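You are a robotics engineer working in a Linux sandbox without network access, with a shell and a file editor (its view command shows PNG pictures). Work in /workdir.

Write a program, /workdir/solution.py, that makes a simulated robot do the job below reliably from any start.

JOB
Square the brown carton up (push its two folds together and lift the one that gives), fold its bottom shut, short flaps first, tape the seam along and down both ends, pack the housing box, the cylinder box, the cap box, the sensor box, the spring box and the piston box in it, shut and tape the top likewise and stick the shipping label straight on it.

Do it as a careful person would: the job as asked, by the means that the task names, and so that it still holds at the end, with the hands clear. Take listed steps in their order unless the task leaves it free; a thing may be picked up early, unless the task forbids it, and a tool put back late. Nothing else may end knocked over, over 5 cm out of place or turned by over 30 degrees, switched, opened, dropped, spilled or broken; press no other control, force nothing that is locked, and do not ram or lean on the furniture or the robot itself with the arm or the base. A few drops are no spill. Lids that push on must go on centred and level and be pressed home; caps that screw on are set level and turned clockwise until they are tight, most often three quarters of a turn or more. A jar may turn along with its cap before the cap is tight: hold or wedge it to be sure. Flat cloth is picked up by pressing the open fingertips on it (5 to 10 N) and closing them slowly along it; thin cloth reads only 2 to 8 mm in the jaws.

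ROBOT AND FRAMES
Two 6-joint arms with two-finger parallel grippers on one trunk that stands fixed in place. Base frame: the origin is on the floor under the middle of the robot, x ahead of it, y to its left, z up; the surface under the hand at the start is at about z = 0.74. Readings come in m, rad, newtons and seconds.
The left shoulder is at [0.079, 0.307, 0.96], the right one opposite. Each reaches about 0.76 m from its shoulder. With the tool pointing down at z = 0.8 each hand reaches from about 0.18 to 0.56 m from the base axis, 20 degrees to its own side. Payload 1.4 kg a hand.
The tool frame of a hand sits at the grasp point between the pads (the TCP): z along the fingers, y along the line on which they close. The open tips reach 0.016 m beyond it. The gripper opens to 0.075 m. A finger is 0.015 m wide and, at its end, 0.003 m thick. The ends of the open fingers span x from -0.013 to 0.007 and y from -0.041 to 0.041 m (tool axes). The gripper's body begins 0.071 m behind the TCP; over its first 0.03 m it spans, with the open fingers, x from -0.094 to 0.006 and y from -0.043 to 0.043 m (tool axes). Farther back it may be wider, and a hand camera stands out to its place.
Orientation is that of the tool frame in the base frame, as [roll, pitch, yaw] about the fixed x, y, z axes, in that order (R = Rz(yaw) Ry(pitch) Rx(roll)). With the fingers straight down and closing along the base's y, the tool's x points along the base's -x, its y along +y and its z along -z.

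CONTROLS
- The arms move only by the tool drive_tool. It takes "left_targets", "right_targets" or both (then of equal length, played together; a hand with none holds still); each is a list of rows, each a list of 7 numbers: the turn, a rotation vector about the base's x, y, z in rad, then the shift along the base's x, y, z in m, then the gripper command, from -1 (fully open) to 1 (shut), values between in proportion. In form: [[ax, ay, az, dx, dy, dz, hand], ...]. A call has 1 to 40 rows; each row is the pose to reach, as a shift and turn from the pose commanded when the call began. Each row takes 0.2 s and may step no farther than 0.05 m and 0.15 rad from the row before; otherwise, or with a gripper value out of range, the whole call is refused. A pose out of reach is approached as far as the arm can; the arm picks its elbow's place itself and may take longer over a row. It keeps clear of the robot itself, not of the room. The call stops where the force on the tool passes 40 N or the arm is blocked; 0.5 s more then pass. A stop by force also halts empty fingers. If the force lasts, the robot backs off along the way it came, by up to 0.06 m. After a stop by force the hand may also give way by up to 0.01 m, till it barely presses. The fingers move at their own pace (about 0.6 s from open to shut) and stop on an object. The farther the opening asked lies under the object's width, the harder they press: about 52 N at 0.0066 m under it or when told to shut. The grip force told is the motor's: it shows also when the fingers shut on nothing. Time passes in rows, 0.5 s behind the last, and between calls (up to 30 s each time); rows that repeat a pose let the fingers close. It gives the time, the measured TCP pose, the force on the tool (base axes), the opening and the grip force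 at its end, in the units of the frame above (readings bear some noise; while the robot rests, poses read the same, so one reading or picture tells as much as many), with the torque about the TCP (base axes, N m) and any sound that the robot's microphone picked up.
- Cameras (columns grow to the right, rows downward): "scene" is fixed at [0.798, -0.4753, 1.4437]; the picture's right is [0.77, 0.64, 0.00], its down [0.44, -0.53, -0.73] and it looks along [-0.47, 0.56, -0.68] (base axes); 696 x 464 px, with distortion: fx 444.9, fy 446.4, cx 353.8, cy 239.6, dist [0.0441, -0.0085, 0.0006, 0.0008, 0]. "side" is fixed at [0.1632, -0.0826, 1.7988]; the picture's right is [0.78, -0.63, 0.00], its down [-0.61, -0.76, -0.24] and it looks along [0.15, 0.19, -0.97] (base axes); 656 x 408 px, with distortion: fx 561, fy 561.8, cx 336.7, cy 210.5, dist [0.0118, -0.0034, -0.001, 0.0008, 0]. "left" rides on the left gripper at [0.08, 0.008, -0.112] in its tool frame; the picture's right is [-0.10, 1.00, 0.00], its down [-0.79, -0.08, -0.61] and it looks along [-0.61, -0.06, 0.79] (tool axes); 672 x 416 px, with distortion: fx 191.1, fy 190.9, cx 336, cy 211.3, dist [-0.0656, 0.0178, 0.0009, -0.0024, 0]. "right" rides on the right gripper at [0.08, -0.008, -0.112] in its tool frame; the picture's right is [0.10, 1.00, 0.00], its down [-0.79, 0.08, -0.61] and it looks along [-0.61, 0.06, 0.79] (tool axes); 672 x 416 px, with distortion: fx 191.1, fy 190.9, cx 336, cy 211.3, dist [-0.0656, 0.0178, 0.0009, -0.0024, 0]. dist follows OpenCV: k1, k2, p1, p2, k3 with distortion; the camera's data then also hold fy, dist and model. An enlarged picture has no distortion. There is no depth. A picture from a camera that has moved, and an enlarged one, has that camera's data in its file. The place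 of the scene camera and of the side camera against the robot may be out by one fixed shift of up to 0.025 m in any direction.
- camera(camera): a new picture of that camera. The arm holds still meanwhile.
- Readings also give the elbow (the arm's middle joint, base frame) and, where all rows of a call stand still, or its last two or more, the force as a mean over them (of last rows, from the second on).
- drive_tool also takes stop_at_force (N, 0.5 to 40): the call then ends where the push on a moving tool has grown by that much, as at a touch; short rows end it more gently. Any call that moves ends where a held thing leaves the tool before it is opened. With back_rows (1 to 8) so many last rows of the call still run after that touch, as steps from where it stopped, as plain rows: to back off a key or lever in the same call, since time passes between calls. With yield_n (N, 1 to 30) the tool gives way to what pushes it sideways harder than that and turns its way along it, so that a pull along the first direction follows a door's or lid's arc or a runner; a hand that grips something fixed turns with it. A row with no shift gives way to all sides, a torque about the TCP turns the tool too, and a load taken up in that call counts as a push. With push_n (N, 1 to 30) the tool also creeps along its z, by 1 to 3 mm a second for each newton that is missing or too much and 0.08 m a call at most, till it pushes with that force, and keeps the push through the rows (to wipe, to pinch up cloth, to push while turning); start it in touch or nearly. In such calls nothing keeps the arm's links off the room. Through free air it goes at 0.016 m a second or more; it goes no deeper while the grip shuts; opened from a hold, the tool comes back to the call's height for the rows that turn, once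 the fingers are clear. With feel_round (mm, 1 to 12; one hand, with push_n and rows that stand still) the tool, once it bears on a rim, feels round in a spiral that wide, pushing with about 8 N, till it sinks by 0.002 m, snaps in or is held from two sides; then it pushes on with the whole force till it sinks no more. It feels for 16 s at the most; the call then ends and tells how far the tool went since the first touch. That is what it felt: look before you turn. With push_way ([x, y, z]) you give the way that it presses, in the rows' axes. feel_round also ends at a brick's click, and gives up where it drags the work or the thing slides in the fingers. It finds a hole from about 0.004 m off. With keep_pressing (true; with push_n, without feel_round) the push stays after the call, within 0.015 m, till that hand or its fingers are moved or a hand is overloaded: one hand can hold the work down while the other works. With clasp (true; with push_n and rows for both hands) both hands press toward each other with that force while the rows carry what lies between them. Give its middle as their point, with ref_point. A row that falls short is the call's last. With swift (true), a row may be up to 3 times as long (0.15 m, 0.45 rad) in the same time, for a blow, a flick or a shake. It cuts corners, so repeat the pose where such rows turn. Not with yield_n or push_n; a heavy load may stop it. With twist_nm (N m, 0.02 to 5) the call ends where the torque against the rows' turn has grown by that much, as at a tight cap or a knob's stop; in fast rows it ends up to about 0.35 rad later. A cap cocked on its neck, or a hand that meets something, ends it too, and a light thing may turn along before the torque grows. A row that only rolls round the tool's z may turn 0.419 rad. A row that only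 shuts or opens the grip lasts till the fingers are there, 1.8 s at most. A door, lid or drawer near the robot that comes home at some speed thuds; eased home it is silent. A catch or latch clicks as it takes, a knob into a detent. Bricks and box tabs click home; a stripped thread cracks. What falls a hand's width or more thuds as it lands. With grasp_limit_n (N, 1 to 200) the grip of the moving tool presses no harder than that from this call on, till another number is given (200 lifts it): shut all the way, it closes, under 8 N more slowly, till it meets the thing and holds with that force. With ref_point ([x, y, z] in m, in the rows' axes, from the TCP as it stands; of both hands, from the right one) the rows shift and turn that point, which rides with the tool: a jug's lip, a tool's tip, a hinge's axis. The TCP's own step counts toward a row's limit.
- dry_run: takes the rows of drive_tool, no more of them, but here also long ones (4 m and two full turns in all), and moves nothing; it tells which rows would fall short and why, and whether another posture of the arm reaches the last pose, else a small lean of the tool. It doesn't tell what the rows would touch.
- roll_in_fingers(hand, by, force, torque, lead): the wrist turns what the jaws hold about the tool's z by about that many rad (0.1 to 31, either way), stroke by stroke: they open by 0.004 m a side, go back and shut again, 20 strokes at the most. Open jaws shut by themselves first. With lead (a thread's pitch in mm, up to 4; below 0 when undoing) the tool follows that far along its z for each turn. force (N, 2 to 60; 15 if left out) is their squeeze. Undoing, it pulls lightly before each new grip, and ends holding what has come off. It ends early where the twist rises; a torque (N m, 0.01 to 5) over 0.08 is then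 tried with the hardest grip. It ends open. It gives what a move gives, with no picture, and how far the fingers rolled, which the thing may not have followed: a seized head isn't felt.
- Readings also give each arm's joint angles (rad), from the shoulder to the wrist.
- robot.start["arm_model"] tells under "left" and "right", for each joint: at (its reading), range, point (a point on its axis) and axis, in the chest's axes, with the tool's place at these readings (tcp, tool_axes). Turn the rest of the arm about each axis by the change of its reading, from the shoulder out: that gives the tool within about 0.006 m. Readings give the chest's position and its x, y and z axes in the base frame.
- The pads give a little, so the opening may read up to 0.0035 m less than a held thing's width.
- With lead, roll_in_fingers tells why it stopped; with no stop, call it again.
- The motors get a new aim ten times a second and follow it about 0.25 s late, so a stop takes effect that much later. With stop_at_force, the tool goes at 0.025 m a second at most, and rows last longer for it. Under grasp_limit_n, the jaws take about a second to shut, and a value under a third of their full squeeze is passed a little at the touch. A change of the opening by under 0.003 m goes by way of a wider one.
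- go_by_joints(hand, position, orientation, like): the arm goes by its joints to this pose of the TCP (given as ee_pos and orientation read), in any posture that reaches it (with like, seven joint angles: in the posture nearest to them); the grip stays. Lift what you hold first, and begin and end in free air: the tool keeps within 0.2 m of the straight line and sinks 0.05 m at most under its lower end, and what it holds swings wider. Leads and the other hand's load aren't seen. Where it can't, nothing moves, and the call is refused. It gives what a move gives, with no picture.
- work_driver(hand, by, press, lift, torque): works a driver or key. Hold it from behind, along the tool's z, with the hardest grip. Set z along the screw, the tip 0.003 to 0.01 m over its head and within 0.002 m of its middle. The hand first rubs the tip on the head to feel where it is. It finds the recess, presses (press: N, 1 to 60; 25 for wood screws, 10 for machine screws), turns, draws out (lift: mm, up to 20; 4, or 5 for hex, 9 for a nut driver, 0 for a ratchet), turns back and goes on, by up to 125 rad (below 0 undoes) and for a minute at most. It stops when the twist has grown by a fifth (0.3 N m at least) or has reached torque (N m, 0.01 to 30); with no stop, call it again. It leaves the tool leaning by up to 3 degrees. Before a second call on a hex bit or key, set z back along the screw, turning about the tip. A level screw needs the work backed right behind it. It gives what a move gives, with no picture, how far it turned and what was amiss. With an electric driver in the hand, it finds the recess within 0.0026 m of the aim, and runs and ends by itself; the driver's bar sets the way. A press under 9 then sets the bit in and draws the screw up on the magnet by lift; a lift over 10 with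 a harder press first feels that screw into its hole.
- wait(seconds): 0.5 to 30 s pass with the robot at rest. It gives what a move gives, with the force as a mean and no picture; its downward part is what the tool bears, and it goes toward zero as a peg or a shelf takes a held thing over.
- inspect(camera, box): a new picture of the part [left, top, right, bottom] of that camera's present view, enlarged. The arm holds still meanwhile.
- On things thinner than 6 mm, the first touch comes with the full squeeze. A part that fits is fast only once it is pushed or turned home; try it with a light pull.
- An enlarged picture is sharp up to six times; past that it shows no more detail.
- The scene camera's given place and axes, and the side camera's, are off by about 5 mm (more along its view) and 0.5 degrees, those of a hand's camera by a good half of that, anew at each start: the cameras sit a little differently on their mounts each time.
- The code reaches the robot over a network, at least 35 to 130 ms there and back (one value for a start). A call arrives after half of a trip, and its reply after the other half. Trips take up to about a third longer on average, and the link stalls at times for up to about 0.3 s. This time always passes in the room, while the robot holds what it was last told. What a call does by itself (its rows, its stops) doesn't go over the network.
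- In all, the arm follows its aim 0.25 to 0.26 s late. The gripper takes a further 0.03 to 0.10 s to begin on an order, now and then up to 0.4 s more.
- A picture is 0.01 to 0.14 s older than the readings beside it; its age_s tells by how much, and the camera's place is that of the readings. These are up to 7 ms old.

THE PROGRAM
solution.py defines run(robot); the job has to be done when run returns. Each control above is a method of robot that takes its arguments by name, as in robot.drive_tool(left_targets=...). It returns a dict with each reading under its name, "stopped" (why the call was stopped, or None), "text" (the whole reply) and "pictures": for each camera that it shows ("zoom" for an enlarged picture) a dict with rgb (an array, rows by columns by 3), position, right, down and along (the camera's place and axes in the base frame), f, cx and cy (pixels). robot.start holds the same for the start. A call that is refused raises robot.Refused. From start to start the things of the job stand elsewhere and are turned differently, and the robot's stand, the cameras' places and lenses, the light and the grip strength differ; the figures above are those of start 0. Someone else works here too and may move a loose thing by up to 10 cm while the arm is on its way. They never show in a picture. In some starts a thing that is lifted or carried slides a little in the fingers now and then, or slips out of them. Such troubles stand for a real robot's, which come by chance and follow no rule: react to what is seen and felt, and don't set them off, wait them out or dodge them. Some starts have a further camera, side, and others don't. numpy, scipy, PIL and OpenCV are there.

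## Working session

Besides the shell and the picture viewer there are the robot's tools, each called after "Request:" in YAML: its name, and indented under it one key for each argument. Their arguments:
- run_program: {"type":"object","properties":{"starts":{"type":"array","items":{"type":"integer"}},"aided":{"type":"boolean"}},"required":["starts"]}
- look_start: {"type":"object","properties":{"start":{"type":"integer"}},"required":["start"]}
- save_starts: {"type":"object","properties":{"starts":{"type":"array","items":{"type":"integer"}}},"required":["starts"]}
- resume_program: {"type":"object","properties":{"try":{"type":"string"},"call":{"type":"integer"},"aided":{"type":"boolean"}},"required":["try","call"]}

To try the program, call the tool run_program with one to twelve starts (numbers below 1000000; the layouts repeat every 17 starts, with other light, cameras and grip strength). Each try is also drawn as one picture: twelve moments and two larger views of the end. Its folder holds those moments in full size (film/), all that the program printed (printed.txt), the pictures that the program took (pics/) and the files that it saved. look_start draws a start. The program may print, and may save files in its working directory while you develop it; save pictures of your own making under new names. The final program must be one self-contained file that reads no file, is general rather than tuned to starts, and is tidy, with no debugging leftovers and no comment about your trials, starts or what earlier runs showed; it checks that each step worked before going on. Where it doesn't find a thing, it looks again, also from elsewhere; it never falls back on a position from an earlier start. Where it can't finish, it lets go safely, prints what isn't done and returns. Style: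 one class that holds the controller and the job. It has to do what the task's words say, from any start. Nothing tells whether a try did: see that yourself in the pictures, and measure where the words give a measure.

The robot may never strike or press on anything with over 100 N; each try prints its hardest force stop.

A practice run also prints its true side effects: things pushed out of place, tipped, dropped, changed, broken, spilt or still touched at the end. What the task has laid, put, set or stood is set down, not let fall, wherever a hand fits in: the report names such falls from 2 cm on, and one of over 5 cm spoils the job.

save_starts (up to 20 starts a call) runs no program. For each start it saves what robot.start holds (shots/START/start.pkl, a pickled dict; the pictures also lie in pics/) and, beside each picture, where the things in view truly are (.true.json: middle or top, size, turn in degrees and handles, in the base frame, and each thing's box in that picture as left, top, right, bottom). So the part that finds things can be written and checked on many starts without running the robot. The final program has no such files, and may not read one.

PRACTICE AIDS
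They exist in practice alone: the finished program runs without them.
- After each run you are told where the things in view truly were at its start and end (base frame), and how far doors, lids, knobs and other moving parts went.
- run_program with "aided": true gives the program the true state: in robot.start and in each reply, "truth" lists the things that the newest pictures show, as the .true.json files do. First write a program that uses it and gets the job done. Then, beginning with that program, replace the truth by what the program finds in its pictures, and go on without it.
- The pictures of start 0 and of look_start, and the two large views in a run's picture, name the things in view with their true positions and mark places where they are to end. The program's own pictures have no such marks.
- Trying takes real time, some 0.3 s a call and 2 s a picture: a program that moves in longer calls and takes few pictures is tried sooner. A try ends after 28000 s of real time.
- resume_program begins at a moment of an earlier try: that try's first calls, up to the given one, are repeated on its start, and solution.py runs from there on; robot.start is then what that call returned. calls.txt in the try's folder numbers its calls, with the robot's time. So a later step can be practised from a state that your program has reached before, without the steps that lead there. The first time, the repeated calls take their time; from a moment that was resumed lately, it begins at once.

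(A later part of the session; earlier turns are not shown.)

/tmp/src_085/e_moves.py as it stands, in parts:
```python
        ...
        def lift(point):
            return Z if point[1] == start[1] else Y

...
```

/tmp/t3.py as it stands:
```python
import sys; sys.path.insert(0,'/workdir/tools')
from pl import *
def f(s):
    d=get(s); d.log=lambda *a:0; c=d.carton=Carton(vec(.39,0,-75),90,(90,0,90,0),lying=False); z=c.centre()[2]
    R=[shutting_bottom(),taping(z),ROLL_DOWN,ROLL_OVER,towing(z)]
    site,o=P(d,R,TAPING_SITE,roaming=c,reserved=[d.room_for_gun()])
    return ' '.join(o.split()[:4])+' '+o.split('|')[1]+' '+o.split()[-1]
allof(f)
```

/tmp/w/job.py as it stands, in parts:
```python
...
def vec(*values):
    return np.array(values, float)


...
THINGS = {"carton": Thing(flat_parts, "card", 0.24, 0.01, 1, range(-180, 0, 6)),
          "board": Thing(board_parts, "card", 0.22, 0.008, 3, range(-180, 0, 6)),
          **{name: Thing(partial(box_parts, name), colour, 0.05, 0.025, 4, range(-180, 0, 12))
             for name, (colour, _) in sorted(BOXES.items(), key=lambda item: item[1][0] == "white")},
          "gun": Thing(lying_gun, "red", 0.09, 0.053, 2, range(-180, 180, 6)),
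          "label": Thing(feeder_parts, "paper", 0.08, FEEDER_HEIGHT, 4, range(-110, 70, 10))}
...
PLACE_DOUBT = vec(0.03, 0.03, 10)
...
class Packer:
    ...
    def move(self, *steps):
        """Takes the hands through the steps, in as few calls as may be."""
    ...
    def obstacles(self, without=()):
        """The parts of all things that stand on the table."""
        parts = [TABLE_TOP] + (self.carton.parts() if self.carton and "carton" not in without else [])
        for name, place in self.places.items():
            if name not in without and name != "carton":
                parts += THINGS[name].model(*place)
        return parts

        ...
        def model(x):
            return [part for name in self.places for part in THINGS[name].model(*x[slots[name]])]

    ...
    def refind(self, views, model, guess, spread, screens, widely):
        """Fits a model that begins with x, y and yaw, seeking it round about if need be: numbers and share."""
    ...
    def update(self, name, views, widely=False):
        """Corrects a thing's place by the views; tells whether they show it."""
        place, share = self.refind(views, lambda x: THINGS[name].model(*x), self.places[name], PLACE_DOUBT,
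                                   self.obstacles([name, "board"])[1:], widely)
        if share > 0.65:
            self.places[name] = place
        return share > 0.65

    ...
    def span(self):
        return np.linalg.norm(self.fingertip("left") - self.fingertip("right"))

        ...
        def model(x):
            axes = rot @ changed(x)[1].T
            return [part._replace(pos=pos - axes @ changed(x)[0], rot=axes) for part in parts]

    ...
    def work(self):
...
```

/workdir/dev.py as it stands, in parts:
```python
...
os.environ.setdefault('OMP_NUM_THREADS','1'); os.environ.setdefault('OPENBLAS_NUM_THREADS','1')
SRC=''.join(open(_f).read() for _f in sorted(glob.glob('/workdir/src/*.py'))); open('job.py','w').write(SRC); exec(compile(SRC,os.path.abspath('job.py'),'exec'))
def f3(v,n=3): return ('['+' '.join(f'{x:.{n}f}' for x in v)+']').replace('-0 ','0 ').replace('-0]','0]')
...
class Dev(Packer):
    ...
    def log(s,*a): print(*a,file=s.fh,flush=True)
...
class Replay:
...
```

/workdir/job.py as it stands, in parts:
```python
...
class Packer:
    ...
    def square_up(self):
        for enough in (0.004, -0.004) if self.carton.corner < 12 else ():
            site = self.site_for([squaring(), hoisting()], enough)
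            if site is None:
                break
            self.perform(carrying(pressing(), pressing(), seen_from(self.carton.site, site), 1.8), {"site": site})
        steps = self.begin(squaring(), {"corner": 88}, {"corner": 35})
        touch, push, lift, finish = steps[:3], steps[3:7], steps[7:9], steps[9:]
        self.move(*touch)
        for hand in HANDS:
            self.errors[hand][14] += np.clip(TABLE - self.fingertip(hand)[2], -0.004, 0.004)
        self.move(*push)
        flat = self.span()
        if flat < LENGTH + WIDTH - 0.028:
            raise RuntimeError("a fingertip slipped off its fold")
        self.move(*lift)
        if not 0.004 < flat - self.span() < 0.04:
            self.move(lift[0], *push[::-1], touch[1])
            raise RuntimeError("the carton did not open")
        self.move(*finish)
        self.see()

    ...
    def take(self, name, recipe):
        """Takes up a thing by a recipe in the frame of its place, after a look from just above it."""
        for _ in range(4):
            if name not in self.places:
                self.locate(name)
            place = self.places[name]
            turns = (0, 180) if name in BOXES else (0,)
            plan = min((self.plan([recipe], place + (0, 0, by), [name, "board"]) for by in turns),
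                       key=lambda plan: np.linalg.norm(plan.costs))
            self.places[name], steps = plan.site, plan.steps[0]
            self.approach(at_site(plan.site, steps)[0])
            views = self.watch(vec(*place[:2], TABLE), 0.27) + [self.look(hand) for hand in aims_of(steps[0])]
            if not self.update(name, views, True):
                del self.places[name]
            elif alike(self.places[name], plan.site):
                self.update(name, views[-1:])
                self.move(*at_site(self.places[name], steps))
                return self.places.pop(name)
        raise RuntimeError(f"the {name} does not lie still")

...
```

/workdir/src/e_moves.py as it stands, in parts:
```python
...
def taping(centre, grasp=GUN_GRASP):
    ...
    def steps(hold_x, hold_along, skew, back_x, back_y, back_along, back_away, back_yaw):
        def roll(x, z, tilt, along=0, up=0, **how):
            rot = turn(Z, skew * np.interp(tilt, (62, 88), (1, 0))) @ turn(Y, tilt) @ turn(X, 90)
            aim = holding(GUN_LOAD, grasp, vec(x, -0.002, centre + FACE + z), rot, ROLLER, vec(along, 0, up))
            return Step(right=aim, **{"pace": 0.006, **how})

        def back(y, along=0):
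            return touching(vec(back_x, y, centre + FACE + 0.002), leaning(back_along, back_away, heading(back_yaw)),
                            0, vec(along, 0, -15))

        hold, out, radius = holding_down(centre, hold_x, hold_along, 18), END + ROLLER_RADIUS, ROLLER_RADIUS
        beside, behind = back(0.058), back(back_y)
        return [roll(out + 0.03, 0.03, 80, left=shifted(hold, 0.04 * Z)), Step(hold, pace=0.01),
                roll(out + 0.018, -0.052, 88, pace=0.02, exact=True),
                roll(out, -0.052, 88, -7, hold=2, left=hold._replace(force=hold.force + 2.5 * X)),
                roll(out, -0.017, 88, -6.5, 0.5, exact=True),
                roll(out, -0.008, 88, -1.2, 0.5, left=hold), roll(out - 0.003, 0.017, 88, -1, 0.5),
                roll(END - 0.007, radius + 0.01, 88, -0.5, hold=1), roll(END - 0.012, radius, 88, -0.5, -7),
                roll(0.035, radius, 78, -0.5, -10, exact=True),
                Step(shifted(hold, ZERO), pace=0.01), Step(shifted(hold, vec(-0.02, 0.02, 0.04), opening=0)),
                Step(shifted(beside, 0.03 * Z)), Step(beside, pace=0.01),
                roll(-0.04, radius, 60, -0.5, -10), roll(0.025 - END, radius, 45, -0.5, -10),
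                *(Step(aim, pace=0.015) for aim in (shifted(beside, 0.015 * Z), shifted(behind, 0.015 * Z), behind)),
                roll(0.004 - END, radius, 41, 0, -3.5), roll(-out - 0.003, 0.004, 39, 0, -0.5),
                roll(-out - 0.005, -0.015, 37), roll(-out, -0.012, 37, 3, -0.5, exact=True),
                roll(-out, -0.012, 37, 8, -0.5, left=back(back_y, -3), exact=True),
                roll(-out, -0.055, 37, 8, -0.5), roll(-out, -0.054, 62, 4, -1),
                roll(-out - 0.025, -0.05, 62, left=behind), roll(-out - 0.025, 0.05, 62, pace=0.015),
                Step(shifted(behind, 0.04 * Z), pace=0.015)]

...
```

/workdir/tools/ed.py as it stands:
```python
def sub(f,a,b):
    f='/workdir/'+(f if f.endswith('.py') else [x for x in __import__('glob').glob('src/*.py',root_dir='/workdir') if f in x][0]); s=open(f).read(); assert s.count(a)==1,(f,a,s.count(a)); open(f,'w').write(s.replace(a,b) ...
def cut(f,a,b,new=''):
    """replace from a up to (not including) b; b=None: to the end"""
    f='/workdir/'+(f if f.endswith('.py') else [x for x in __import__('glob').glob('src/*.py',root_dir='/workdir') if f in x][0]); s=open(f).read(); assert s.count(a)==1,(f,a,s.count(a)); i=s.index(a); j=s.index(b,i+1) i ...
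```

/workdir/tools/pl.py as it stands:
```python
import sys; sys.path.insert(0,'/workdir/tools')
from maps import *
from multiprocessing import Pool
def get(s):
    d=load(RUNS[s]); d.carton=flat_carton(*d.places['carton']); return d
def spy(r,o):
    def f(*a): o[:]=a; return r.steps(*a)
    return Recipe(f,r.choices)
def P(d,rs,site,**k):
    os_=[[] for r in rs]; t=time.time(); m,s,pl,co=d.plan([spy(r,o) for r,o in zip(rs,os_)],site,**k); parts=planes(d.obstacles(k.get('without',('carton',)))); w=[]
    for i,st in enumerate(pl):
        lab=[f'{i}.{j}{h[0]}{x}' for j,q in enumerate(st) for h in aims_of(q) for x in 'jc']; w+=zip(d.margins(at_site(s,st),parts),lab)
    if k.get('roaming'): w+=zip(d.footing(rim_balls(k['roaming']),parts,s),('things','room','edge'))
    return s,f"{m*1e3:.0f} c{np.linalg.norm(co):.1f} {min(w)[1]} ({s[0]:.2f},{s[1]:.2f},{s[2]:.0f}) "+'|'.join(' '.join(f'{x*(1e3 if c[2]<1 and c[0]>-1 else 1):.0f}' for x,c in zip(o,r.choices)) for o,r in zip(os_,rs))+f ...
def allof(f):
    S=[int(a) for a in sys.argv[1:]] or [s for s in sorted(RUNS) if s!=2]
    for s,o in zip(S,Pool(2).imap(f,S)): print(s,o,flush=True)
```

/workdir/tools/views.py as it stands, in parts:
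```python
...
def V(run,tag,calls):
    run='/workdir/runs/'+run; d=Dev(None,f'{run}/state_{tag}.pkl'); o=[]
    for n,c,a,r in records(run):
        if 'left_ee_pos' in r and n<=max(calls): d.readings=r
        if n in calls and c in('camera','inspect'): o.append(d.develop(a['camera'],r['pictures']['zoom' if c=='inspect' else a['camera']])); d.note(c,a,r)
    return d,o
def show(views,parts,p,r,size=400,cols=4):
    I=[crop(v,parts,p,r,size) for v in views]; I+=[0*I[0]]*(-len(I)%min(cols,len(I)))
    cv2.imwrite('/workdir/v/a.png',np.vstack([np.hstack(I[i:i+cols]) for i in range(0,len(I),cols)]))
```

Request:
resume_program:
  try: "090_start101"
  call: 44
  aided: true

```text
start 101: the program ran to its end; ended at 161 s after 15 calls; force stops 0; side effects: pk carton is still touched; pk carton right is still touched; pk carton left is still touched; picture: runs/091_start101/film.png
truly, at the start (base frame, m): brown carton middle [0.367, 0.103, 0.742], turned -93.0 degrees; housing box middle [0.218, 0.363, 0.763], turned 96.0 degrees; brown carton inside top [0.328, 0.105, 0.818], turned -93.0 degrees; cylinder box middle [0.209, 0.492, 0.765], turned 91.0 degrees; cap box middle [0.298, 0.369, 0.766], turned 93.0 degrees; sensor box middle [0.288, 0.498, 0.761], turned 97.0 degrees; spring box middle [0.371, 0.374, 0.762], turned 98.0 degrees; piston box middle [0.361, 0.504, 0.763], turned 92.0 degrees; shipping label middle [0.454, -0.276, 0.815], turned -110.0 degrees; brown carton back bottom flap middle [0.275, -0.042, 0.751], turned to 0.0 degrees (shut 90.0, open 0.0); brown carton front bottom flap middle [0.284, 0.107, 0.742], turned to 0.0 degrees (shut 90.0, open 0.0); brown carton back wall middle [0.359, -0.047, 0.751], turned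 to 178.0 degrees (shut 90.0, open 0.0); brown carton left bottom flap middle [0.289, 0.142, 0.748], turned to 0.0 degrees (shut 90.0, open 0.0); brown carton right wall middle [0.357, -0.082, 0.744], turned to 2.0 degrees (shut 90.0, open 0.0); brown carton left wall middle [0.369, 0.138, 0.748], turned to 2.0 degrees (shut 90.0, open 0.0); order board middle [0.298, 0.437, 0.744], turned 94.0 degrees
truly, at the end (base frame, m): brown carton middle [0.366, 0.104, 0.742], turned -83.0 degrees; housing box middle [0.218, 0.363, 0.763], turned 96.0 degrees; brown carton inside top [0.327, 0.099, 0.819], turned -83.0 degrees; cylinder box middle [0.209, 0.492, 0.765], turned 91.0 degrees; cap box middle [0.298, 0.369, 0.766], turned 93.0 degrees; sensor box middle [0.288, 0.498, 0.761], turned 97.0 degrees; spring box middle [0.371, 0.374, 0.762], turned 98.0 degrees; shipping label middle [0.454, -0.276, 0.815], turned -110.0 degrees; brown carton left wall middle [0.36, 0.155, 0.79], turned to 36.3 degrees (shut 90.0, open 0.0); brown carton right wall middle [0.387, -0.066, 0.786], turned to 36.3 degrees (shut 90.0, open 0.0); brown carton left bottom flap middle [0.281, 0.145, 0.79], turned to 0.0 degrees (shut 90.0, open 0.0); brown carton right bottom flap middle [0.308, -0.076, 0.786], turned to -0.0 degrees (shut 90.0, open 0.0); brown carton left top flap middle [0.439, 0.164, 0.79], turned to 0.0 degrees (shut 90.0, open 0.0); brown carton back wall middle [0.381, -0.016, 0.834], turned to 143.7 degrees (shut 90.0, open 0.0); brown carton right top flap middle [0.466, -0.056, 0.786], turned to -0.0 degrees (shut 90.0, open 0.0); brown carton back bottom flap middle [0.298, -0.026, 0.834], turned to 0.0 degrees (shut 90.0, open 0.0)
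truly, parts that move: brown carton back bottom flap turns from 90 (shut) to 0 (open) degrees: 0 at the start, 0 to 0 on the way, 0 at the end; brown carton front bottom flap turns from 90 (shut) to 0 (open) degrees: 0 at the start, 0 to 0 on the way, 0 at the end; brown carton back wall turns from 90 (shut) to 0 (open) degrees: 178 at the start, 143.7 to 178 on the way, 143.7 at the end; brown carton left bottom flap turns from 90 (shut) to 0 (open) degrees: 0 at the start, 0 to 0 on the way, 0 at the end; brown carton right wall turns from 90 (shut) to 0 (open) degrees: 2 at the start, 2 to 36.3 on the way, 36.3 at the end; brown carton left wall turns from 90 (shut) to 0 (open) degrees: 2 at the start, 2 to 36.3 on the way, 36.3 at the end; brown carton back top flap turns from 90 (shut) to 0 (open) degrees: 0 at the start, 0 to 0 on the way, 0 at the end; brown carton right top flap turns from 90 (shut) to 0 (open) degrees: -0 at the start, -0 to -0 on the way, -0 at the end
```

```bash
cd /workdir/runs; ls | tail -2; cat 091_start101/log.txt | cut -c1-140
```

```text
090_start99
091_start101
   fit4 0.93 [351 103 -93] c2 [0 1 2 -2] err[-1 0 0 0]
#51 move Le[-5 3 -2]F[0 0 7] Re[-15 -4 -3]F[-6 -7 16] 
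#52 move L R 
#53 move Le[-4 -6 0]F[0 12 3] Re[-1 6 2]F[-2 -14 -1] 
#54 L[-108 -17 2]z2 F[-11 3] R[255 -14 9]z7 F[12 0] c[-1 0 2] y-0 t0 w[2.0]
   span363 [-107.6 -16.5 2.1] [255.0 -13.9 9.1]
0 [21 14]
#55 L[-109 -16 2]z2 F[-13 3] R[250 -3 49]z38 F[14 0] c[-3 4 14] y2 t7 w[2.0]
0 [21 14]
#56 L[-109 -16 2]z2 F[-12 3] R[250 -3 49]z38 F[14 -1] c[-3 4 14] y2 t7 w[2.0]
3 [12 6]
#57 L[-106 -21 2]z2 F[-16 0] R[243 7 60]z38 F[15 3] c[-2 4 2] y4 t0 w[22.9]
3 [12 6]
#58 L[-106 -21 2]z2 F[-16 2] R[243 7 60]z38 F[15 2] c[-2 4 2] y4 t0 w[22.9]
6 [3 -3]
#59 L[-104 -34 3]z2 F[-17 0] R[224 25 89]z38 F[17 8] c[-2 0 2] y10 t0 w[36.3]
```

```bash
cd /workdir && python - <<'E'
import sys; sys.path.insert(0,'tools')
from ed import *
cut('h_carton',"        self.move(*lift)\n","            self.move(lift[0], *push",'''        for harder in (1.05, 1.2, 1.35):
            self.move(Step(*(aim._replace(force=harder * aim.force) for aim in lift[0][:2]), 0.008, 2), lift[1])
            if flat - self.span() > 0.004:
                break
        if not 0.004 < flat - self.span() < 0.045:
''')
cut('e_moves',"                roll(0.004 - END, radius, 41, 0, -3.5)","                roll(-out - 0.025, -0.05, 62, left",'''                roll(0.004 - END, radius, 44, 0, -3.5), roll(-out - 0.003, 0.004, 43, 0, -0.5),
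                roll(-out - 0.005, -0.015, 42), roll(-out, -0.012, 41, 3, -0.5, exact=True),
                roll(-out, -0.012, 40, 8, -0.5, left=back(back_y, -3), exact=True),
                roll(-out, -0.055, 40, 8, -0.5), roll(-out, -0.054, 62, 4, -1),
''')
sub('e_moves',"roll(0.025 - END, radius, 45,","roll(0.025 - END, radius, 47,")
E
cd /tmp/w; time python /tmp/t3.py 0 6 10 12 13 16
```

```text
0 6 c1.7 1.20rc (0.41,-0.08,-49) -70 32 6 1 22 25 -55 236 32s
6 10 c1.0 1.22rc (0.40,-0.11,-50) -74 31 3 -33 21 25 -53 222 38s
10 7 c1.7 1.21rc (0.42,-0.08,-46) -70 35 6 -46 22 18 -56 237 35s
12 2 c3.8 1.22rc (0.41,-0.00,-41) -85 39 6 -44 22 15 -56 239 36s
13 0 c4.6 1.21rc (0.41,0.00,-40) -70 35 6 -48 21 18 -56 237 33s
16 5 c2.0 1.21rc (0.41,-0.06,-44) -70 37 6 -50 22 16 -56 239 32s
real	1m47.258s
user	3m25.306s
sys	0m0.210s
```

```bash
cd /workdir/runs; sed -n '/=== seal-top/,$p' 090_start99/log.txt | cut -c1-150 | head -30; echo; sed -n '/=== pack-piston/,$p' 090_start94/log.txt | cut -c1-130 | head -36
```

```text
=== seal-top call 477 t=1443 real=1689 cpu=202
#484 look_ro R 
#485 look_ro R 
#487 look_ro RF[-4 -6 -1] 
#489 look_ro R 
#491 look_ro R 
#492 look_ro R 
#494 look_ro RF[-4 -3 0] 
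#496 look_ro R 
#498 look_ro R 
#500 look_ro R 
#502 look_ro R 
#505 look_ro L 
#507 look_ro L 
#509 look_ro Le[0 -1 -5] 
#511 look_ro L 
#512 look_ro L 
#514 look_ro L 
#516 look_ro LF[-5 -1 -1] 
#518 look_ro LF[4 -1 2] 
#520 look_ro L 
#522 look_ro L 
#531 look_ro R 
#532 look_ro R 
#534 look_ro R 
#536 look_ro Re[0 -1 -4] 
#538 look_ro RF[6 2 0] 
#539 look_ro RF[4 -2 1] 
#541 look_ro R 
#543 look_ro R 

=== pack-piston call 294 t=931 real=1046 cpu=114
   plan tucking towing. m12 [375 -15 -70] 4s
   fit2 0.67 [406 -5 -41] c93 [2 -1 1 1] err[2 -2 0 -1]
#298 perform L op2.6 cap[356 6 766 140 2]
#299 perform Le[-3 -3 0] carton[438 15 787 -69 90]
   fit3 0.62 [370 -18 -69] c92 [1 -2 1 1] err[3 2 0 0]
   fit3W 0.62 [370 -18 -69] c92 [1 -2 1 1] err[3 2 0 0]
   fit3W 0.63 [370 -18 -69] c92 [1 -2 1 1] err[3 2 0 0]
   fit3 0.71 [369 -19 -69] c93 [2 -2 3 1] err[1 1 0 0]
#311 perform LF[3 -4 1] Re[-4 -3 -3] rtf=122 ltf=122
#312 perform L R ltf=68 rtf=68
   fit3 0.61 [370 -19 -70] c92 [66 -2 67 0] err[3 0 0 0]
   fit3 0.67 [370 -18 -70] c92 [66 -2 20 0] err[4 1 0 0]
   fit3 0.58 [370 -18 -70] c92 [26 -2 67 0] err[4 1 0 0]
   fit3 0.59 [370 -18 -70] c92 [3 -2 5 0] err[4 1 0 0]
   fit3W 0.61 [370 -19 -70] c92 [66 -2 67 0] err[3 0 0 0]
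   fit3W 0.67 [370 -18 -70] c92 [66 -2 20 0] err[4 1 0 0]
   fit3W 0.58 [370 -18 -70] c92 [26 -2 67 0] err[4 1 0 0]
   fit3W 0.59 [370 -18 -70] c92 [3 -2 5 0] err[4 1 0 0]
=== tuck_top call 317 t=1002 real=1120 cpu=130
   plan tucking towing. m12 [375 -15 -70] 4s
   fit3 0.74 [367 -19 -70] c92 [68 -1 27 0] err[1 0 0 0]
#323 perform L Re[-3 -3 -3] rtf=122 ltf=123
#324 perform L R ltf=72 rtf=72
   fit3 0.62 [370 -18 -70] c92 [70 -2 71 0] err[3 1 0 0]
   fit3 0.66 [370 -18 -70] c92 [70 -2 20 0] err[4 1 0 0]
   fit3 0.60 [370 -18 -70] c92 [23 -2 71 0] err[4 1 0 0]
   fit3 0.65 [370 -18 -70] c92 [70 -2 20 0] err[3 1 0 0]
   fit3W 0.62 [370 -18 -70] c92 [70 -2 71 0] err[3 1 0 0]
   fit3W 0.66 [370 -18 -70] c92 [70 -2 20 0] err[4 1 0 0]
   fit3W 0.60 [370 -18 -70] c92 [23 -2 71 0] err[4 1 0 0]
   fit3W 0.65 [370 -18 -70] c92 [70 -2 20 0] err[3 1 0 0]
=== tuck_top329 call 329 t=1048 real=1162 cpu=140
   plan tucking towing. m12 [375 -15 -70] 3s
   fit3 0.72 [368 -19 -70] c92 [68 -2 27 0] err[2 0 0 0]
#335 perform L Re[-5 -3 -3] rtf=122 ltf=124
```

```bash
cd /workdir/runs; cat ../tools/views.py; ls 090_start94 | grep "fit317"; python - <<'E'
import cv2,glob,numpy as np
f=sorted(glob.glob('090_start94/fit317_*.jpg'))[:2]
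cv2.imwrite('../v/a.png',np.vstack([cv2.imread(x) for x in f]))
E
sed -n '/^def outline/,/^def search/p' ../src/c_vision.py
```

```text
"""rebuild the views of a run: V(run,tag,calls) with the state kept under tag"""
import sys; sys.path.insert(0,'/workdir')
import os; os.makedirs('/tmp/mock',exist_ok=True); os.chdir('/tmp/mock')
from dev import *
def V(run,tag,calls):
    run='/workdir/runs/'+run; d=Dev(None,f'{run}/state_{tag}.pkl'); o=[]
    for n,c,a,r in records(run):
        if 'left_ee_pos' in r and n<=max(calls): d.readings=r
        if n in calls and c in('camera','inspect'): o.append(d.develop(a['camera'],r['pictures']['zoom' if c=='inspect' else a['camera']])); d.note(c,a,r)
    return d,o
def show(views,parts,p,r,size=400,cols=4):
    I=[crop(v,parts,p,r,size) for v in views]; I+=[0*I[0]]*(-len(I)%min(cols,len(I)))
    cv2.imwrite('/workdir/v/a.png',np.vstack([np.hstack(I[i:i+cols]) for i in range(0,len(I),cols)]))
fit317_61.jpg
fit317_62.jpg
fit317_63.jpg
fit317_64.jpg
fit317_65.jpg
fit317_66.jpg
fit317_67.jpg
fit317_68.jpg
def outline(view, parts, screens=(), spacing=0.008):
    """Points on the edges of the parts that should show in the view; `screens` only hide them."""
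    eye = view["pose"][0]
    owner, local, along, outward = [], [], [], []
    for index, part in enumerate(parts):
        shape = part.shape
        facing = shape.normals @ (part.rot.T @ (eye - part.pos)) > shape.offsets
        for edge in np.flatnonzero(facing[shape.faces[:, 0]] != facing[shape.faces[:, 1]]):
            run = shape.ends[edge] - shape.starts[edge]
            count = int(np.linalg.norm(run) / spacing + 0.5)
            if count and part.colour:
                local.append(shape.starts[edge] + np.outer((np.arange(count) + 0.5) / count, run))
                owner += [index] * count
                along += [part.rot @ unit(run)] * count
                outward += [part.rot @ shape.normals[shape.faces[edge]].sum(0)] * count
    owner, local = np.array(owner, int), np.vstack(local + [np.zeros((0, 3))])
    along, outward = np.reshape(along, (-1, 3)), np.reshape(outward, (-1, 3))
    points = on_parts(parts, owner, local)
    distance = np.linalg.norm(points - eye, axis=1)
    ways = (points - eye) / distance[:, None]
    aside = np.cross(ways, along)
    aside *= (np.sign((aside * outward).sum(1)) / (np.linalg.norm(aside, axis=1) + 1e-9))[:, None]
    solids = list(parts) + list(screens)
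    nudge = aside / distance[:, None]
    before, _, own_face = first_hits(eye, ways - 0.004 * nudge, solids)
    beyond, behind, next_face = first_hits(eye, ways + 0.004 * nudge, solids)
    colours = np.array([part.colour for part in solids] + [""])
    inner = colours[behind] == colours[owner]
    pixel = project(view, points)
    tangent = project(view, points + 0.001 * along) - pixel
    normal = tangent[:, ::-1] * (1, -1) / (np.linalg.norm(tangent, axis=1)[:, None] + 1e-9)
    scale = (normal * (project(view, points + 0.001 * aside) - pixel)).sum(1) / 0.001
    normal *= np.sign(scale)[:, None]
    keep = (np.minimum(before, beyond) > distance - 0.015) & (np.abs(scale) > 50)
    keep &= first_hits(eye, ways, solids)[0] > distance - 0.002
    keep &= ~inner | ((own_face * next_face).sum(1) < 0.7)
    if view["free"] is not None:
        keep &= sample(view["free"], pixel) > 0.9
    return Edges(*(field[keep] for field in (owner, local, pixel, normal, inner, np.abs(scale))))


def on_parts(parts, owner, local):
    """Points given in their parts' frames, in the base frame."""
    rots, origins = np.array([part.rot for part in parts]), np.array([part.pos for part in parts])
    return np.einsum("nij,nj->ni", rots[owner], local) + origins[owner]


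def match(view, parts, edges, reach):
    """Seeks each edge point across its edge, as far as `reach`: the pixels found and their quality."""
    if not len(edges.part):
        return edges.pixel, np.zeros(0)
    span = np.clip(reach * edges.scale, 3, 60)
    steps = np.arange(-int(span.max()) - 5, int(span.max()) + 6)
    tangent = edges.normal[:, ::-1] * (1, -1)
    lines = (edges.pixel[:, None, None] + steps[:, None, None] * edges.normal[:, None, None]
             + vec(-1.5, 0, 1.5)[:, None] * tangent[:, None, None])
    like = np.zeros(lines.shape[:2])
    colours = np.array([part.colour for part in parts])[edges.part]
    for colour in set(colours):
        like[colours == colour] = sample(likeness(view, colour), lines[colours == colour]).mean(2)
    shade = sample(view["rgb"], lines).mean(2)
    slope = np.linalg.norm(np.gradient(shade, axis=1), axis=2)
    inside = np.maximum(np.roll(like, 1, 1), (np.roll(like, 2, 1) + np.roll(like, 3, 1)) / 2)
    outside = (np.roll(like, -2, 1) + np.roll(like, -3, 1) + np.roll(like, -4, 1)) / 3
    fits = np.where(edges.inner[:, None], 0.6 * inside * outside, np.clip(inside - outside, 0, 1))
    quality = fits * slope / (slope + np.where(edges.inner, 6, 2)[:, None])
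    quality *= (slope >= np.roll(slope, 1, 1)) & (slope >= np.roll(slope, -1, 1)) & (np.abs(steps) <= span[:, None])
    free = sample(view["free"], lines[:, :, 1])
    quality *= (np.roll(free, 4, 1) > 0.9) & (np.roll(free, -4, 1) > 0.9)
    best = (quality * np.exp(-(steps / span[:, None]) ** 2)).argmax(1)
    rows = np.arange(len(best))
    low, top, high = (slope[rows, (best + k) % len(steps)] for k in (-1, 0, 1))
    offset = steps[best] + np.clip(0.5 * (high - low) / (2 * top - low - high + 1e-6), -0.5, 0.5)
    return edges.pixel + offset[:, None] * edges.normal, quality[rows, best]


def sightings(view, parts, reach, screens=(), spacing=0.008):
    """The edge points that were found, at the pixels where they were, and how many were sought."""
    edges = outline(view, parts, screens, spacing)
    pixel, quality = match(view, parts, edges, reach)
    return Edges(*(field[quality > 0.25] for field in edges._replace(pixel=pixel))), np.sum(~edges.inner)


def misses(view, parts, edges, pose=None):
    """How far, in metres at the thing, the model's edges lie from where they were seen."""
    pixel = project(view, on_parts(parts, edges.part, edges.local), pose)
    return np.clip(((pixel - edges.pixel) * edges.normal).sum(1) / edges.scale, -0.1, 0.1)


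def fit(views, model, guess, spread, reaches=(0.02, 0.012, 0.007, 0.004), screens=(), pose_of=None):
    """Fits the numbers of a model, and by `pose_of` those of the camera, to the edges in the views.

    `spread` gives the guess's standard deviations, or its covariance. Returns the numbers, their
    covariance and the share of the outline that was found where the model puts it.
    """
    guess, spread = np.array(guess, float), np.array(spread, float)
    covariance = np.diag(spread ** 2) if spread.ndim == 1 else spread
    whiten = np.linalg.inv(np.linalg.cholesky(covariance))
    steps = 0.01 * np.sqrt(np.diag(covariance))

    def gaps(x):
        parts = model(x)
        return np.concatenate([misses(view, parts, edges, pose_of and pose_of(x))
                               for view, (edges, _) in zip(views, seen)])

    def residuals(x):
        return np.r_[gaps(x) / noise, whiten @ (x - guess)]

    x = guess
    for reach in reaches:
        for view in views if pose_of else ():
            view["pose"] = pose_of(x)
        seen = [sightings(view, model(x), reach, screens) for view in views]
        inner = np.concatenate([edges.inner for edges, _ in seen])
        blur = np.concatenate([1 / edges.scale for edges, _ in seen])
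        noise = np.hypot(reach / 3, blur) * np.where(inner, 2, 1)
        x = least_squares(residuals, x, steps, 1, np.r_[np.full(len(noise), 0.7), np.full(len(x), np.inf)])
    now = residuals(x)
    good = np.abs(gaps(x)) < np.hypot(0.002, blur)
    slopes = np.column_stack([residuals(x + step) - now for step in np.diag(steps)]) / steps
    slopes = slopes[np.r_[good, np.ones(len(x), bool)]]
    return x, np.linalg.inv(slopes.T @ slopes), np.sum(good & ~inner) / (sum(n for _, n in seen) + 4)


def cover(view, parts, others, middle):
    """The area that looks like card, less all other, that the parts cover in a view where no other card shows."""
    grid = np.stack(np.meshgrid(*(np.arange(2, size, 4) for size in view["free"].shape[::-1])), -1).reshape(-1, 2)
    (eye, rot), ways = view["pose"], rays(view, grid)
    covered = np.isin(first_hits(eye, ways, [*parts, *others])[1], range(len(parts)))
    covered &= first_hits(eye, ways, [part for part in others if part.colour == "card"])[1] < 0
    area = (4 * np.linalg.norm(middle - eye) / view["focal"][0]) ** 2 * (ways @ rot[:, 2]) ** 3
    return (area * (2 * sample(likeness(view, "card"), grid) - 1))[covered & (sample(view["free"], grid) > 0.9)].sum()


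def search(views, model, middle, radius, yaws, screens=(), step=0.006):
```

View /workdir/v/a.png

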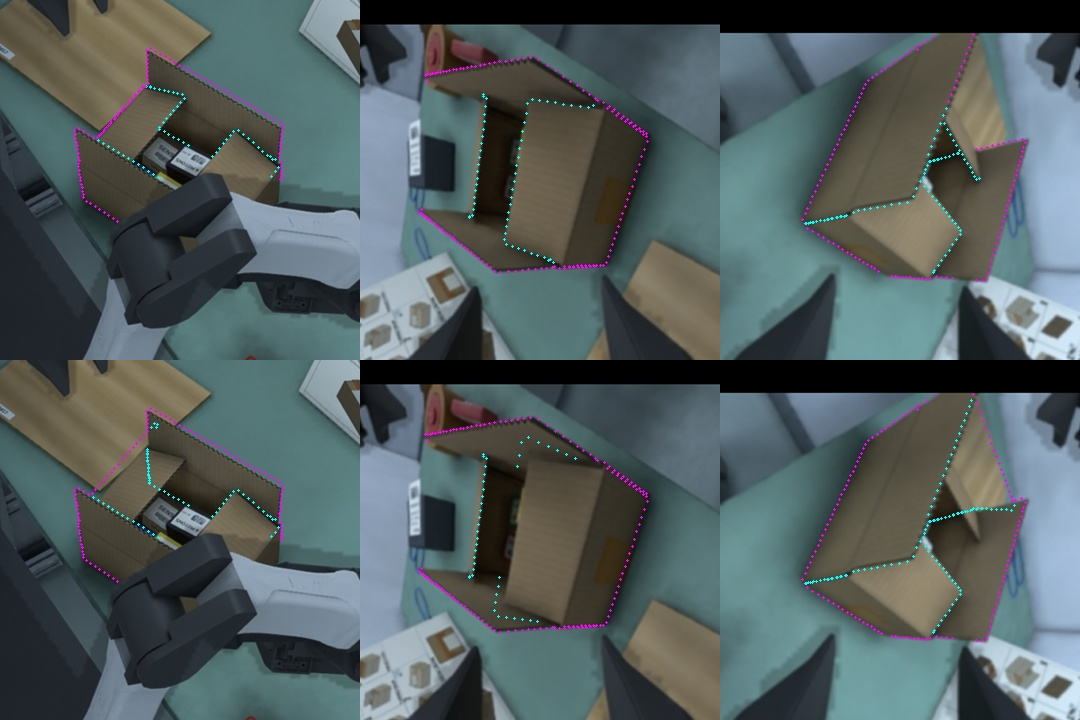

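```bash
cd /workdir && sed -i "s#glob.glob('/workdir/src/\*.py')#glob.glob(os.environ.get('SRCDIR','/workdir/src')+'/*.py')#" dev.py && mkdir -p /tmp/sees && cat > tools/sees.py <<'E'
"""replay runs (with the code they ran with) and keep the inputs of every see() in /tmp/sees"""
import sys,os,shutil; sys.path.insert(0,'/workdir'); RUN=sys.argv[1]
os.makedirs(f'/tmp/rp/{RUN}/s',exist_ok=True); os.chdir(f'/tmp/rp/{RUN}'); shutil.copy(f'/workdir/runs/{RUN}/job.py','s/'); os.environ['SRCDIR']='s'
from dev import *
class R(Dev):
    def keep(s,t): pass
    def merit(s,views,carton,share):
        m=super().merit(views,carton,share); s.cands.append((carton,share,m)); return m
    def see(s):
        s.cands=[]; v=super().see()
        if len(s.cands)>1:
            T={k:t.get('now') for k,t in s.truth.items() if 'now' in t}
            pickle.dump(([{**x,'maps':{},'tone':x['tone'].astype(np.float16),'rgb':x['rgb'].astype(np.float16),'free':x['free'].astype(np.float16)} for x in v],[(tuple(c),a,b) for c,a,b in s.cands],s.places,tuple(s.carton)),open(f'/tmp/sees/{RUN}_{s.n:03}.pkl','wb'))
        return v
d=R(Replay('/workdir/runs/'+RUN)); d.maxfail=9
if 'no side' in open(f'/workdir/runs/{RUN}/log.txt').read(): d.cameras.pop('side',0); d.errors.pop('side',0)
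try: d.work()
except BaseException as e: print(RUN,'end',d.n,repr(e)[:80])
E
(for r in 090_start94 090_start101; do python tools/sees.py $r; done > /tmp/s1.txt 2>&1 &) ; sleep 1; cd /tmp/w; grep -n "label\|lab\[" /workdir/runs/090_start99/log.txt | cut -c1-200 | head; cat > /tmp/e.py <<'E'
import sys; sys.path.insert(0,'/workdir/tools')
from views import *
d,vs=V('090_start99','seal-top',range(478,484))
p=d.places['label']; print(p,[v['camera'] for v in vs], d.truth['shipping label']['centre'])
for W in [vs]+[[v] for v in vs]: print(d.refind(W,lambda x:THINGS['label'].model(*x),p,PLACE_DOUBT,d.obstacles(['label','board'])[1:],False))
show(vs,THINGS['label'].model(*p),vec(*p[:2],.8),.15,330)
E
python /tmp/e.py
```

```text
24:err  car[15 0 0] boa[17 5 0] hou[15 2 0] cyl[15 3 0] cap[15 2 0] spr[17 1 -1] pis[16 4 1] sen[15 3 1] gun[15 0 0] lab[12 1 0]
261:   plan shuttin taping. labelli towing. m-3 [457 -101 -45] 23s
369:FAIL lay_label RuntimeError('the label does not lie still') lay_label:1998 take:1896
[ 0.64757101 -0.41006229 -0.98758936] ['scene', 'side', 'right'] [0.636, -0.411, 0.815]
(array([ 0.64755667, -0.41316924, -1.08787366]), np.float64(0.6323529411764706))
(array([ 0.6469982 , -0.413549  , -0.88567857]), np.float64(0.8936170212765957))
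(array([ 0.6478557 , -0.4131014 , -1.04988729]), np.float64(0.8695652173913043))
(array([ 0.65217192, -0.40912709, -0.11851762]), np.float64(0.9))
```

View /workdir/v/a.png

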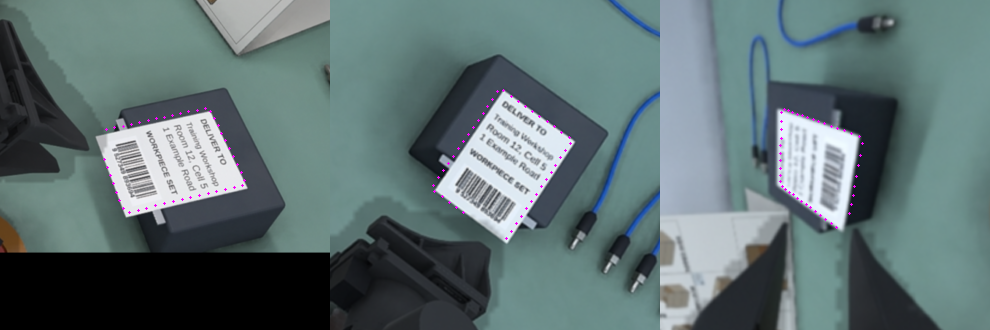

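```bash
cd /workdir && python - <<'E'
import sys; sys.path.insert(0,'tools')
from ed import *
sub('h_carton',"            if not self.update(name, views, True):\n","            if not (self.update(name, views, True) or any(self.update(name, [view]) for view in views[::-1])):\n")
E
sed -n '/=== pack-cap/,$p' runs/090_start85/log.txt | grep -v look_ro | cut -c1-260 | head -32; sed -n '/^BOXES/,/^def outline/p' src/c_vision.py | head -90; sed -n '/def haunt/,/def map_table/p' src/g_survey.py; sed -n '/^def search/,$p' src/c_vision.py | head -60
```

```text
=== pack-cap call 291 t=885 real=1066 cpu=115
#292 approac L lbf=90
#297 take Le[-3 1 -2] op35.8 
#298 take LF[1 -1 -6] op35.8 sensor[324 328 832 -87 1]
#299 approac Le[-37 266 -98] sensor[355 270 788 -98 90] !! stopped in row 7 (left hand): the held thing left the tool; the commanded pose is now the measured one
FAIL pack-sensor RuntimeError('stopped in row 7 (left hand): the held thing left the tool; the commanded pose is now the measured one') pack:1990 approach:1769 travel:1436 move:1298
=== fail299 call 299 t=904 real=1082 cpu=115
#300 let_go L R 
   fit4 0.72 [408 -1 -40] c93 [0 1 2 0] err[0 1 0 0]
   fit4W 0.72 [408 -1 -40] c93 [0 1 2 0] err[0 1 0 0]
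=== recover309 call 309 t=923 real=1101 cpu=118
   plan taking_ m-446  0s
   plan taking_ m-327  0s
#396 approac Le[401 455 34]  !! left hand out of reach, approached as far as the arm can: row 1 (row 1: the arm would meet the other arm; short by 0.031 m and 0.105 rad)
#396 approac Le[401 455 34]  !! left hand out of reach, approached as far as the arm can: row 1 (row 1: the arm would meet the other arm; short by 0.031 m and 0.105 rad)
FAIL pack-sensor RuntimeError('the left hand cannot reach where it should') pack:1989 take:1888 approach:1769 travel:1436
=== fail396 call 396 t=1220 real=1318 cpu=123
#397 let_go Le[0 3 4] R 
   fit4 0.74 [399 -15 -36] c92 [1 1 1 -1] err[1 0 0 0]
=== recover406 call 406 t=1247 real=1342 cpu=124
   plan taking_ m-327  0s
   plan taking_ m-446  0s
#412 approac Le[271 562 76]  !! left hand out of reach, approached as far as the arm can: row 1 (row 1: the arm would meet the other arm; short by 0.038 m and 0.07 rad)
#412 approac Le[271 562 76]  !! left hand out of reach, approached as far as the arm can: row 1 (row 1: the arm would meet the other arm; short by 0.038 m and 0.07 rad)
#412 approac Le[271 562 76]  !! left hand out of reach, approached as far as the arm can: row 1 (row 1: the arm would meet the other arm; short by 0.038 m and 0.07 rad)
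FAIL pack-sensor RuntimeError('the left hand cannot reach where it should') pack:1989 take:1888 approach:1769 travel:1436
=== fail412 call 412 t=1276 real=1365 cpu=126
STOPPED
BOXES = {"housing": ("red", vec(0.088, 0.046, 0.030)), "cylinder": ("green", vec(0.088, 0.046, 0.034)),
         "cap": ("blue", vec(0.088, 0.046, 0.036)), "sensor": ("white", vec(0.080, 0.036, 0.026)),
         "spring": ("yellow", vec(0.056, 0.042, 0.028)), "piston": ("black", vec(0.052, 0.046, 0.030))}
BOX_SHAPES = {name: block(-size[0] / 2, size[0] / 2, -size[1] / 2, size[1] / 2, 0, size[2])
              for name, (_, size) in BOXES.items()}
BOARD = block(-0.135, 0.135, -0.12, 0.12, 0, BOARD_TOP - TABLE)


@lru_cache(64)
def box_parts(name, x, y, yaw, foot=BOARD_TOP):
    return [Part(BOX_SHAPES[name], vec(x, y, foot), turn(Z, yaw), BOXES[name][0])]


def board_parts(x, y, yaw):
    return [Part(BOARD, vec(x, y, TABLE), turn(Z, yaw), "card")]


# The gun's frame: x from the handle to the roller, -y toward the work, z up while it lies on its side.
GUN_HEIGHT = 0.029
ROLLER, ROLLER_RADIUS = vec(0.142, -0.049, 0), 0.011
GUN = [(block(-0.15, -0.025, -0.0275, -0.0075, -0.015, 0.015), "red"),
       (disc(0.035, 0.0095, 0.053, -0.024, 0.024), "card"), (disc(0.035, 0.0095, 0.037, 0.0, 0.0245), "red"),
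       (block(0.09, 0.15, -0.06, -0.02, -0.029, 0.027), "")]


def gun_parts(pos, rot):
    return [Part(shape, pos, rot, colour) for shape, colour in GUN]


def lying_gun(x, y, yaw):
    return gun_parts(vec(x, y, TABLE + GUN_HEIGHT), turn(Z, yaw))


# The label's frame: x along its length, away from the end that sticks out of the feeder.
LABEL_LENGTH, LABEL_WIDTH, FEEDER_HEIGHT = 0.114, 0.076, 0.075
LABEL = block(-LABEL_LENGTH / 2, LABEL_LENGTH / 2, -LABEL_WIDTH / 2, LABEL_WIDTH / 2, -0.0002, 0.0002)
FEEDER = block(-0.034, 0.084, -0.06, 0.06, -FEEDER_HEIGHT, -0.001)


def label_parts(middle, slope, x, y, yaw):
    """A label with its middle at this point of a site's frame."""
    return [Part(LABEL, vec(x, y, 0) + turn(Z, yaw) @ middle, turn(Z, yaw) @ turn(Y, slope), "paper")]


def feeder_parts(x, y, yaw):
    label, = label_parts((TABLE + FEEDER_HEIGHT) * Z, 0, x, y, yaw)
    return [label, label._replace(shape=FEEDER, colour="")]


# A thing's model by x, y and yaw; the colour, width and height of the patch that it shows; how many
# such patches are worth a closer look; and the yaws to try.
Thing = namedtuple("Thing", "model colour width height patches yaws")
THINGS = {"carton": Thing(flat_parts, "card", 0.24, 0.01, 1, range(-180, 0, 6)),
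          "board": Thing(board_parts, "card", 0.22, 0.008, 3, range(-180, 0, 6)),
          **{name: Thing(partial(box_parts, name), colour, 0.05, 0.025, 4, range(-180, 0, 12))
             for name, (colour, _) in sorted(BOXES.items(), key=lambda item: item[1][0] == "white")},
          "gun": Thing(lying_gun, "red", 0.09, 0.053, 2, range(-180, 180, 6)),
          "label": Thing(feeder_parts, "paper", 0.08, FEEDER_HEIGHT, 4, range(-110, 70, 10))}


# ---------------------------------------------------------------- seeing

# Hue, its tolerance and the least and greatest saturation, in the plane of log(R/G) and log(B/G).
HUES = {"card": (-56, 16, 0.17, 9), "tape": (-58, 13, 0.52, 9), "red": (-3, 22, 0.33, 9),
        "green": (-143, 28, 0.33, 9), "blue": (116, 28, 0.28, 9), "yellow": (-84, 13, 0.38, 9),
        "table": (-162, 35, 0.11, 0.4)}
TABLE_TONE = vec(-0.21, -0.07, 0)

Edges = namedtuple("Edges", "part local pixel normal inner scale")


def ramp(value, edge, width):
    return np.clip(0.5 + (value - edge) / width, 0, 1)


def likeness(view, colour):
    """For each pixel, how much it looks like the named colour, from 0 to 1."""
    if colour not in view["maps"]:
        red, blue, light = cv2.split(view["tone"])
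        saturation = np.hypot(red, blue)
        if colour == "white":
            like = ramp(-saturation, -0.16, 0.08) * ramp(light, -0.7, 0.2)
        elif colour == "paper":
            like = ramp(-saturation, -0.13, 0.1) * ramp(light, 0.25, 0.25)
        elif colour == "black":
            like = ramp(-saturation, -0.26, 0.1) * ramp(-light, 0.65, 0.3)
        else:
            hue, spread, least, most = HUES[colour]
            off = np.abs(wrap(np.degrees(np.arctan2(blue, red)) - hue))
            like = ramp(-off, -spread, 10) * ramp(saturation, least, 0.12) * ramp(-saturation, -most, 0.12)
    def haunt(self, name, anywhere=False):
        """The region of FLOOR in which to seek a thing; boxes are on the board, unless they may be `anywhere`."""
        region = np.minimum(*(np.linalg.norm(FLOOR - SHOULDER[hand][:2], axis=2) for hand in HANDS)) < 0.7
        if "board" in self.places and not anywhere:
            region &= footprint(board_parts(*self.places["board"])) == (name in BOXES)
        return region & ~footprint(self.obstacles([name, "board"])[1:])

    def map_table(self, views):
def search(views, model, middle, radius, yaws, screens=(), step=0.006):
    """Tries a model at all places within `radius` of the middle: rows of score, x, y and yaw, best first."""
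    shifts = np.mgrid[-radius:radius + 1e-6:step, -radius:radius + 1e-6:step, 0:1].reshape(3, -1).T
    found = []
    for yaw in yaws:
        parts, score = model(*middle, yaw), np.zeros(len(shifts))
        for view in views:
            edges = outline({**view, "free": None}, parts, screens, 0.012)
            colours = np.array([part.colour for part in parts])[edges.part]
            for colour in set(colours):
                use = (colours == colour) & ~edges.inner
                pixels = project(view, on_parts(parts, edges.part[use], edges.local[use]) + shifts[:, None])
                across = edges.normal[use] * np.maximum(0.55 * step * edges.scale[use], 1.5)[:, None]
                like = likeness(view, colour)
                score += ((sample(like, pixels - across) - sample(like, pixels + across))
                          * sample(view["free"], pixels)).sum(1) / np.sum(~edges.inner)
        found.append((score.max(), *(middle + shifts[score.argmax(), :2]), yaw))
    peaks = [row for k, row in enumerate(found) if row[0] >= max(found[k - 1][0], found[(k + 1) % len(found)][0])]
    return np.array(sorted(peaks, reverse=True))


CELL = 0.01
FLOOR = np.stack(np.meshgrid(np.arange(-0.3, 1.0, CELL), np.arange(-0.9, 0.9, CELL), indexing="ij"), -1)


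def from_above(view, image, height):
    """The image laid on the grid FLOOR at this height."""
    return sample(image, project(view, np.dstack([FLOOR, np.full(FLOOR.shape[:2], height)])))


def on_floor(grid, points):
    return sample(grid, ((points[..., :2] - FLOOR[0, 0]) / CELL)[..., ::-1])


def mosaic(views, colour, height):
    """For each cell of FLOOR, how much it looks like the colour at this height above the table."""
    like = sum(from_above(view, likeness(view, colour) * view["free"], TABLE + height) for view in views)
    return like / (sum(from_above(view, view["free"], TABLE + height) for view in views) + 0.3)


def patches(cover, width, region, count):
    """The middles of the clearest patches of about this width within a region of FLOOR."""
    blur = width / CELL / 3
    cover = (cv2.GaussianBlur(cover, (0, 0), blur) - 0.9 * cv2.GaussianBlur(cover, (0, 0), 2 * blur)) * region
    middles = []
    while len(middles) < count and cover.max() > 0.03:
        middles.append(FLOOR[np.unravel_index(cover.argmax(), cover.shape)])
        cover[np.linalg.norm(FLOOR - middles[-1], axis=2) < width] = 0
    return middles


def best_views(views, point, radius, count):
    """The views that show most of a disc round the point, largest and from highest up."""
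    def worth(view):
        ring = project(view, [point + radius * heading(angle) for angle in range(0, 360, 30)])
        sight = view["pose"][0] - point
        return sample(view["free"], ring).mean() ** 4 * view["focal"][0] * sight[2] ** 2 / np.linalg.norm(sight) ** 3

    return sorted(views, key=worth, reverse=True)[:count]
```

```bash
cd /workdir; cat src/g_survey.py | sed -n 1,62p; cat /tmp/s1.txt; ls /tmp/sees | wc -l
```

```text
    # ------------------------------------------------------------ survey

    def survey(self):
        """Finds the things, and from many views of them the errors of the arms and cameras."""
        for camera, picture in self.cameras.items():
            self.develop(camera, picture)
        self.carton, self.places = None, {}
        views = self.look_round(OVER_MIDDLE + OVER_SIDE)
        for hand in HANDS:
            self.find_mount(hand, [view for view in views if view["camera"] == hand])
        for middle in patches(mosaic(views, "card", 0.01), 0.24, self.haunt("carton"), 1):
            found = (self.find("carton", [view], np.linalg.norm(FLOOR - middle, axis=2) < 0.3, 0.72)
                     for view in best_views(views, vec(*middle, TABLE), 0.22, 8))
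            self.places.update(islice((("carton", place) for place in found if place is not None), 1))
        if not self.places:
            raise RuntimeError("the flat carton was not found")
        self.calibrate(views)
        for swing in (None, -0.7, -1.2, 0.3):
            if swing and len(self.places) < len(THINGS):
                self.map_table(views)
                views += self.look_round([(swing, 0.1, 1.6, 1.3, 1.57, 0)])
            for name in THINGS:
                if name not in self.places and (place := self.find(name, views, self.haunt(name))) is not None:
                    self.places[name] = place
        if len(self.places) < len(THINGS):
            raise RuntimeError("not found: " + ", ".join(name for name in THINGS if name not in self.places))
        self.calibrate(views)
        self.map_table(views)
        self.done.add("survey")

    def look_round(self, postures):
        """Views from the fixed cameras, and from the idle hands in those of the postures that have room."""
        views, idle = [], [hand for hand in HANDS if not self.busy(hand)]
        self.park(*idle[:-1])
        for hand in reversed(idle):
            for posture in postures:
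                aim, other = self.aim_at(hand, posture), self.body(OTHER[hand], self.aims[OTHER[hand]])
                if self.clearance(self.body(hand, aim), other, planes(self.obstacles())) > -0.01:
                    self.travel(hand, aim._replace(opening=WIDE))
                    views.append(self.look(hand))
            self.park(hand)
        return views + [self.look(camera) for camera in self.cameras if camera not in HANDS]

    def find_mount(self, hand, views):
        """Sets the place of a hand's camera by the last 60 pixels of each open finger, dark in all its views."""
        view, errors = views[0], self.errors[hand]
        grey = np.median([each["rgb"].mean(2) for each in views], 0)
        pos, rot = self.true_pose(hand, view["read"])
        tips = pos + np.array([FINGERTIP, FINGERTIP * (1, -1, 1)]) @ rot.T
        seen = []
        for pixel in project(view, tips):
            patch = cv2.resize(cv2.getRectSubPix(grey, (41, 41), pixel.tolist()), None, fx=8, fy=8)
            blobs = cv2.connectedComponents(np.uint8(patch < np.percentile(patch, (2, 60)).mean()))[1]
            topmost = np.argwhere(blobs == blobs.flat[patch.argmin()])[:60 * 8 ** 2]
            seen.append(pixel + (topmost.mean(0)[::-1] + 0.5) / 8 - 20.5)

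        def residuals(shift):
            pose = self.camera_pose(view, np.r_[errors[:6], shift, errors[9:]])
            return np.r_[(project(view, tips, pose) - seen).ravel() / 0.3, shift / 0.004]

        errors[6:9] = least_squares(residuals, np.zeros(3), np.full(3, 1e-4))

5
```

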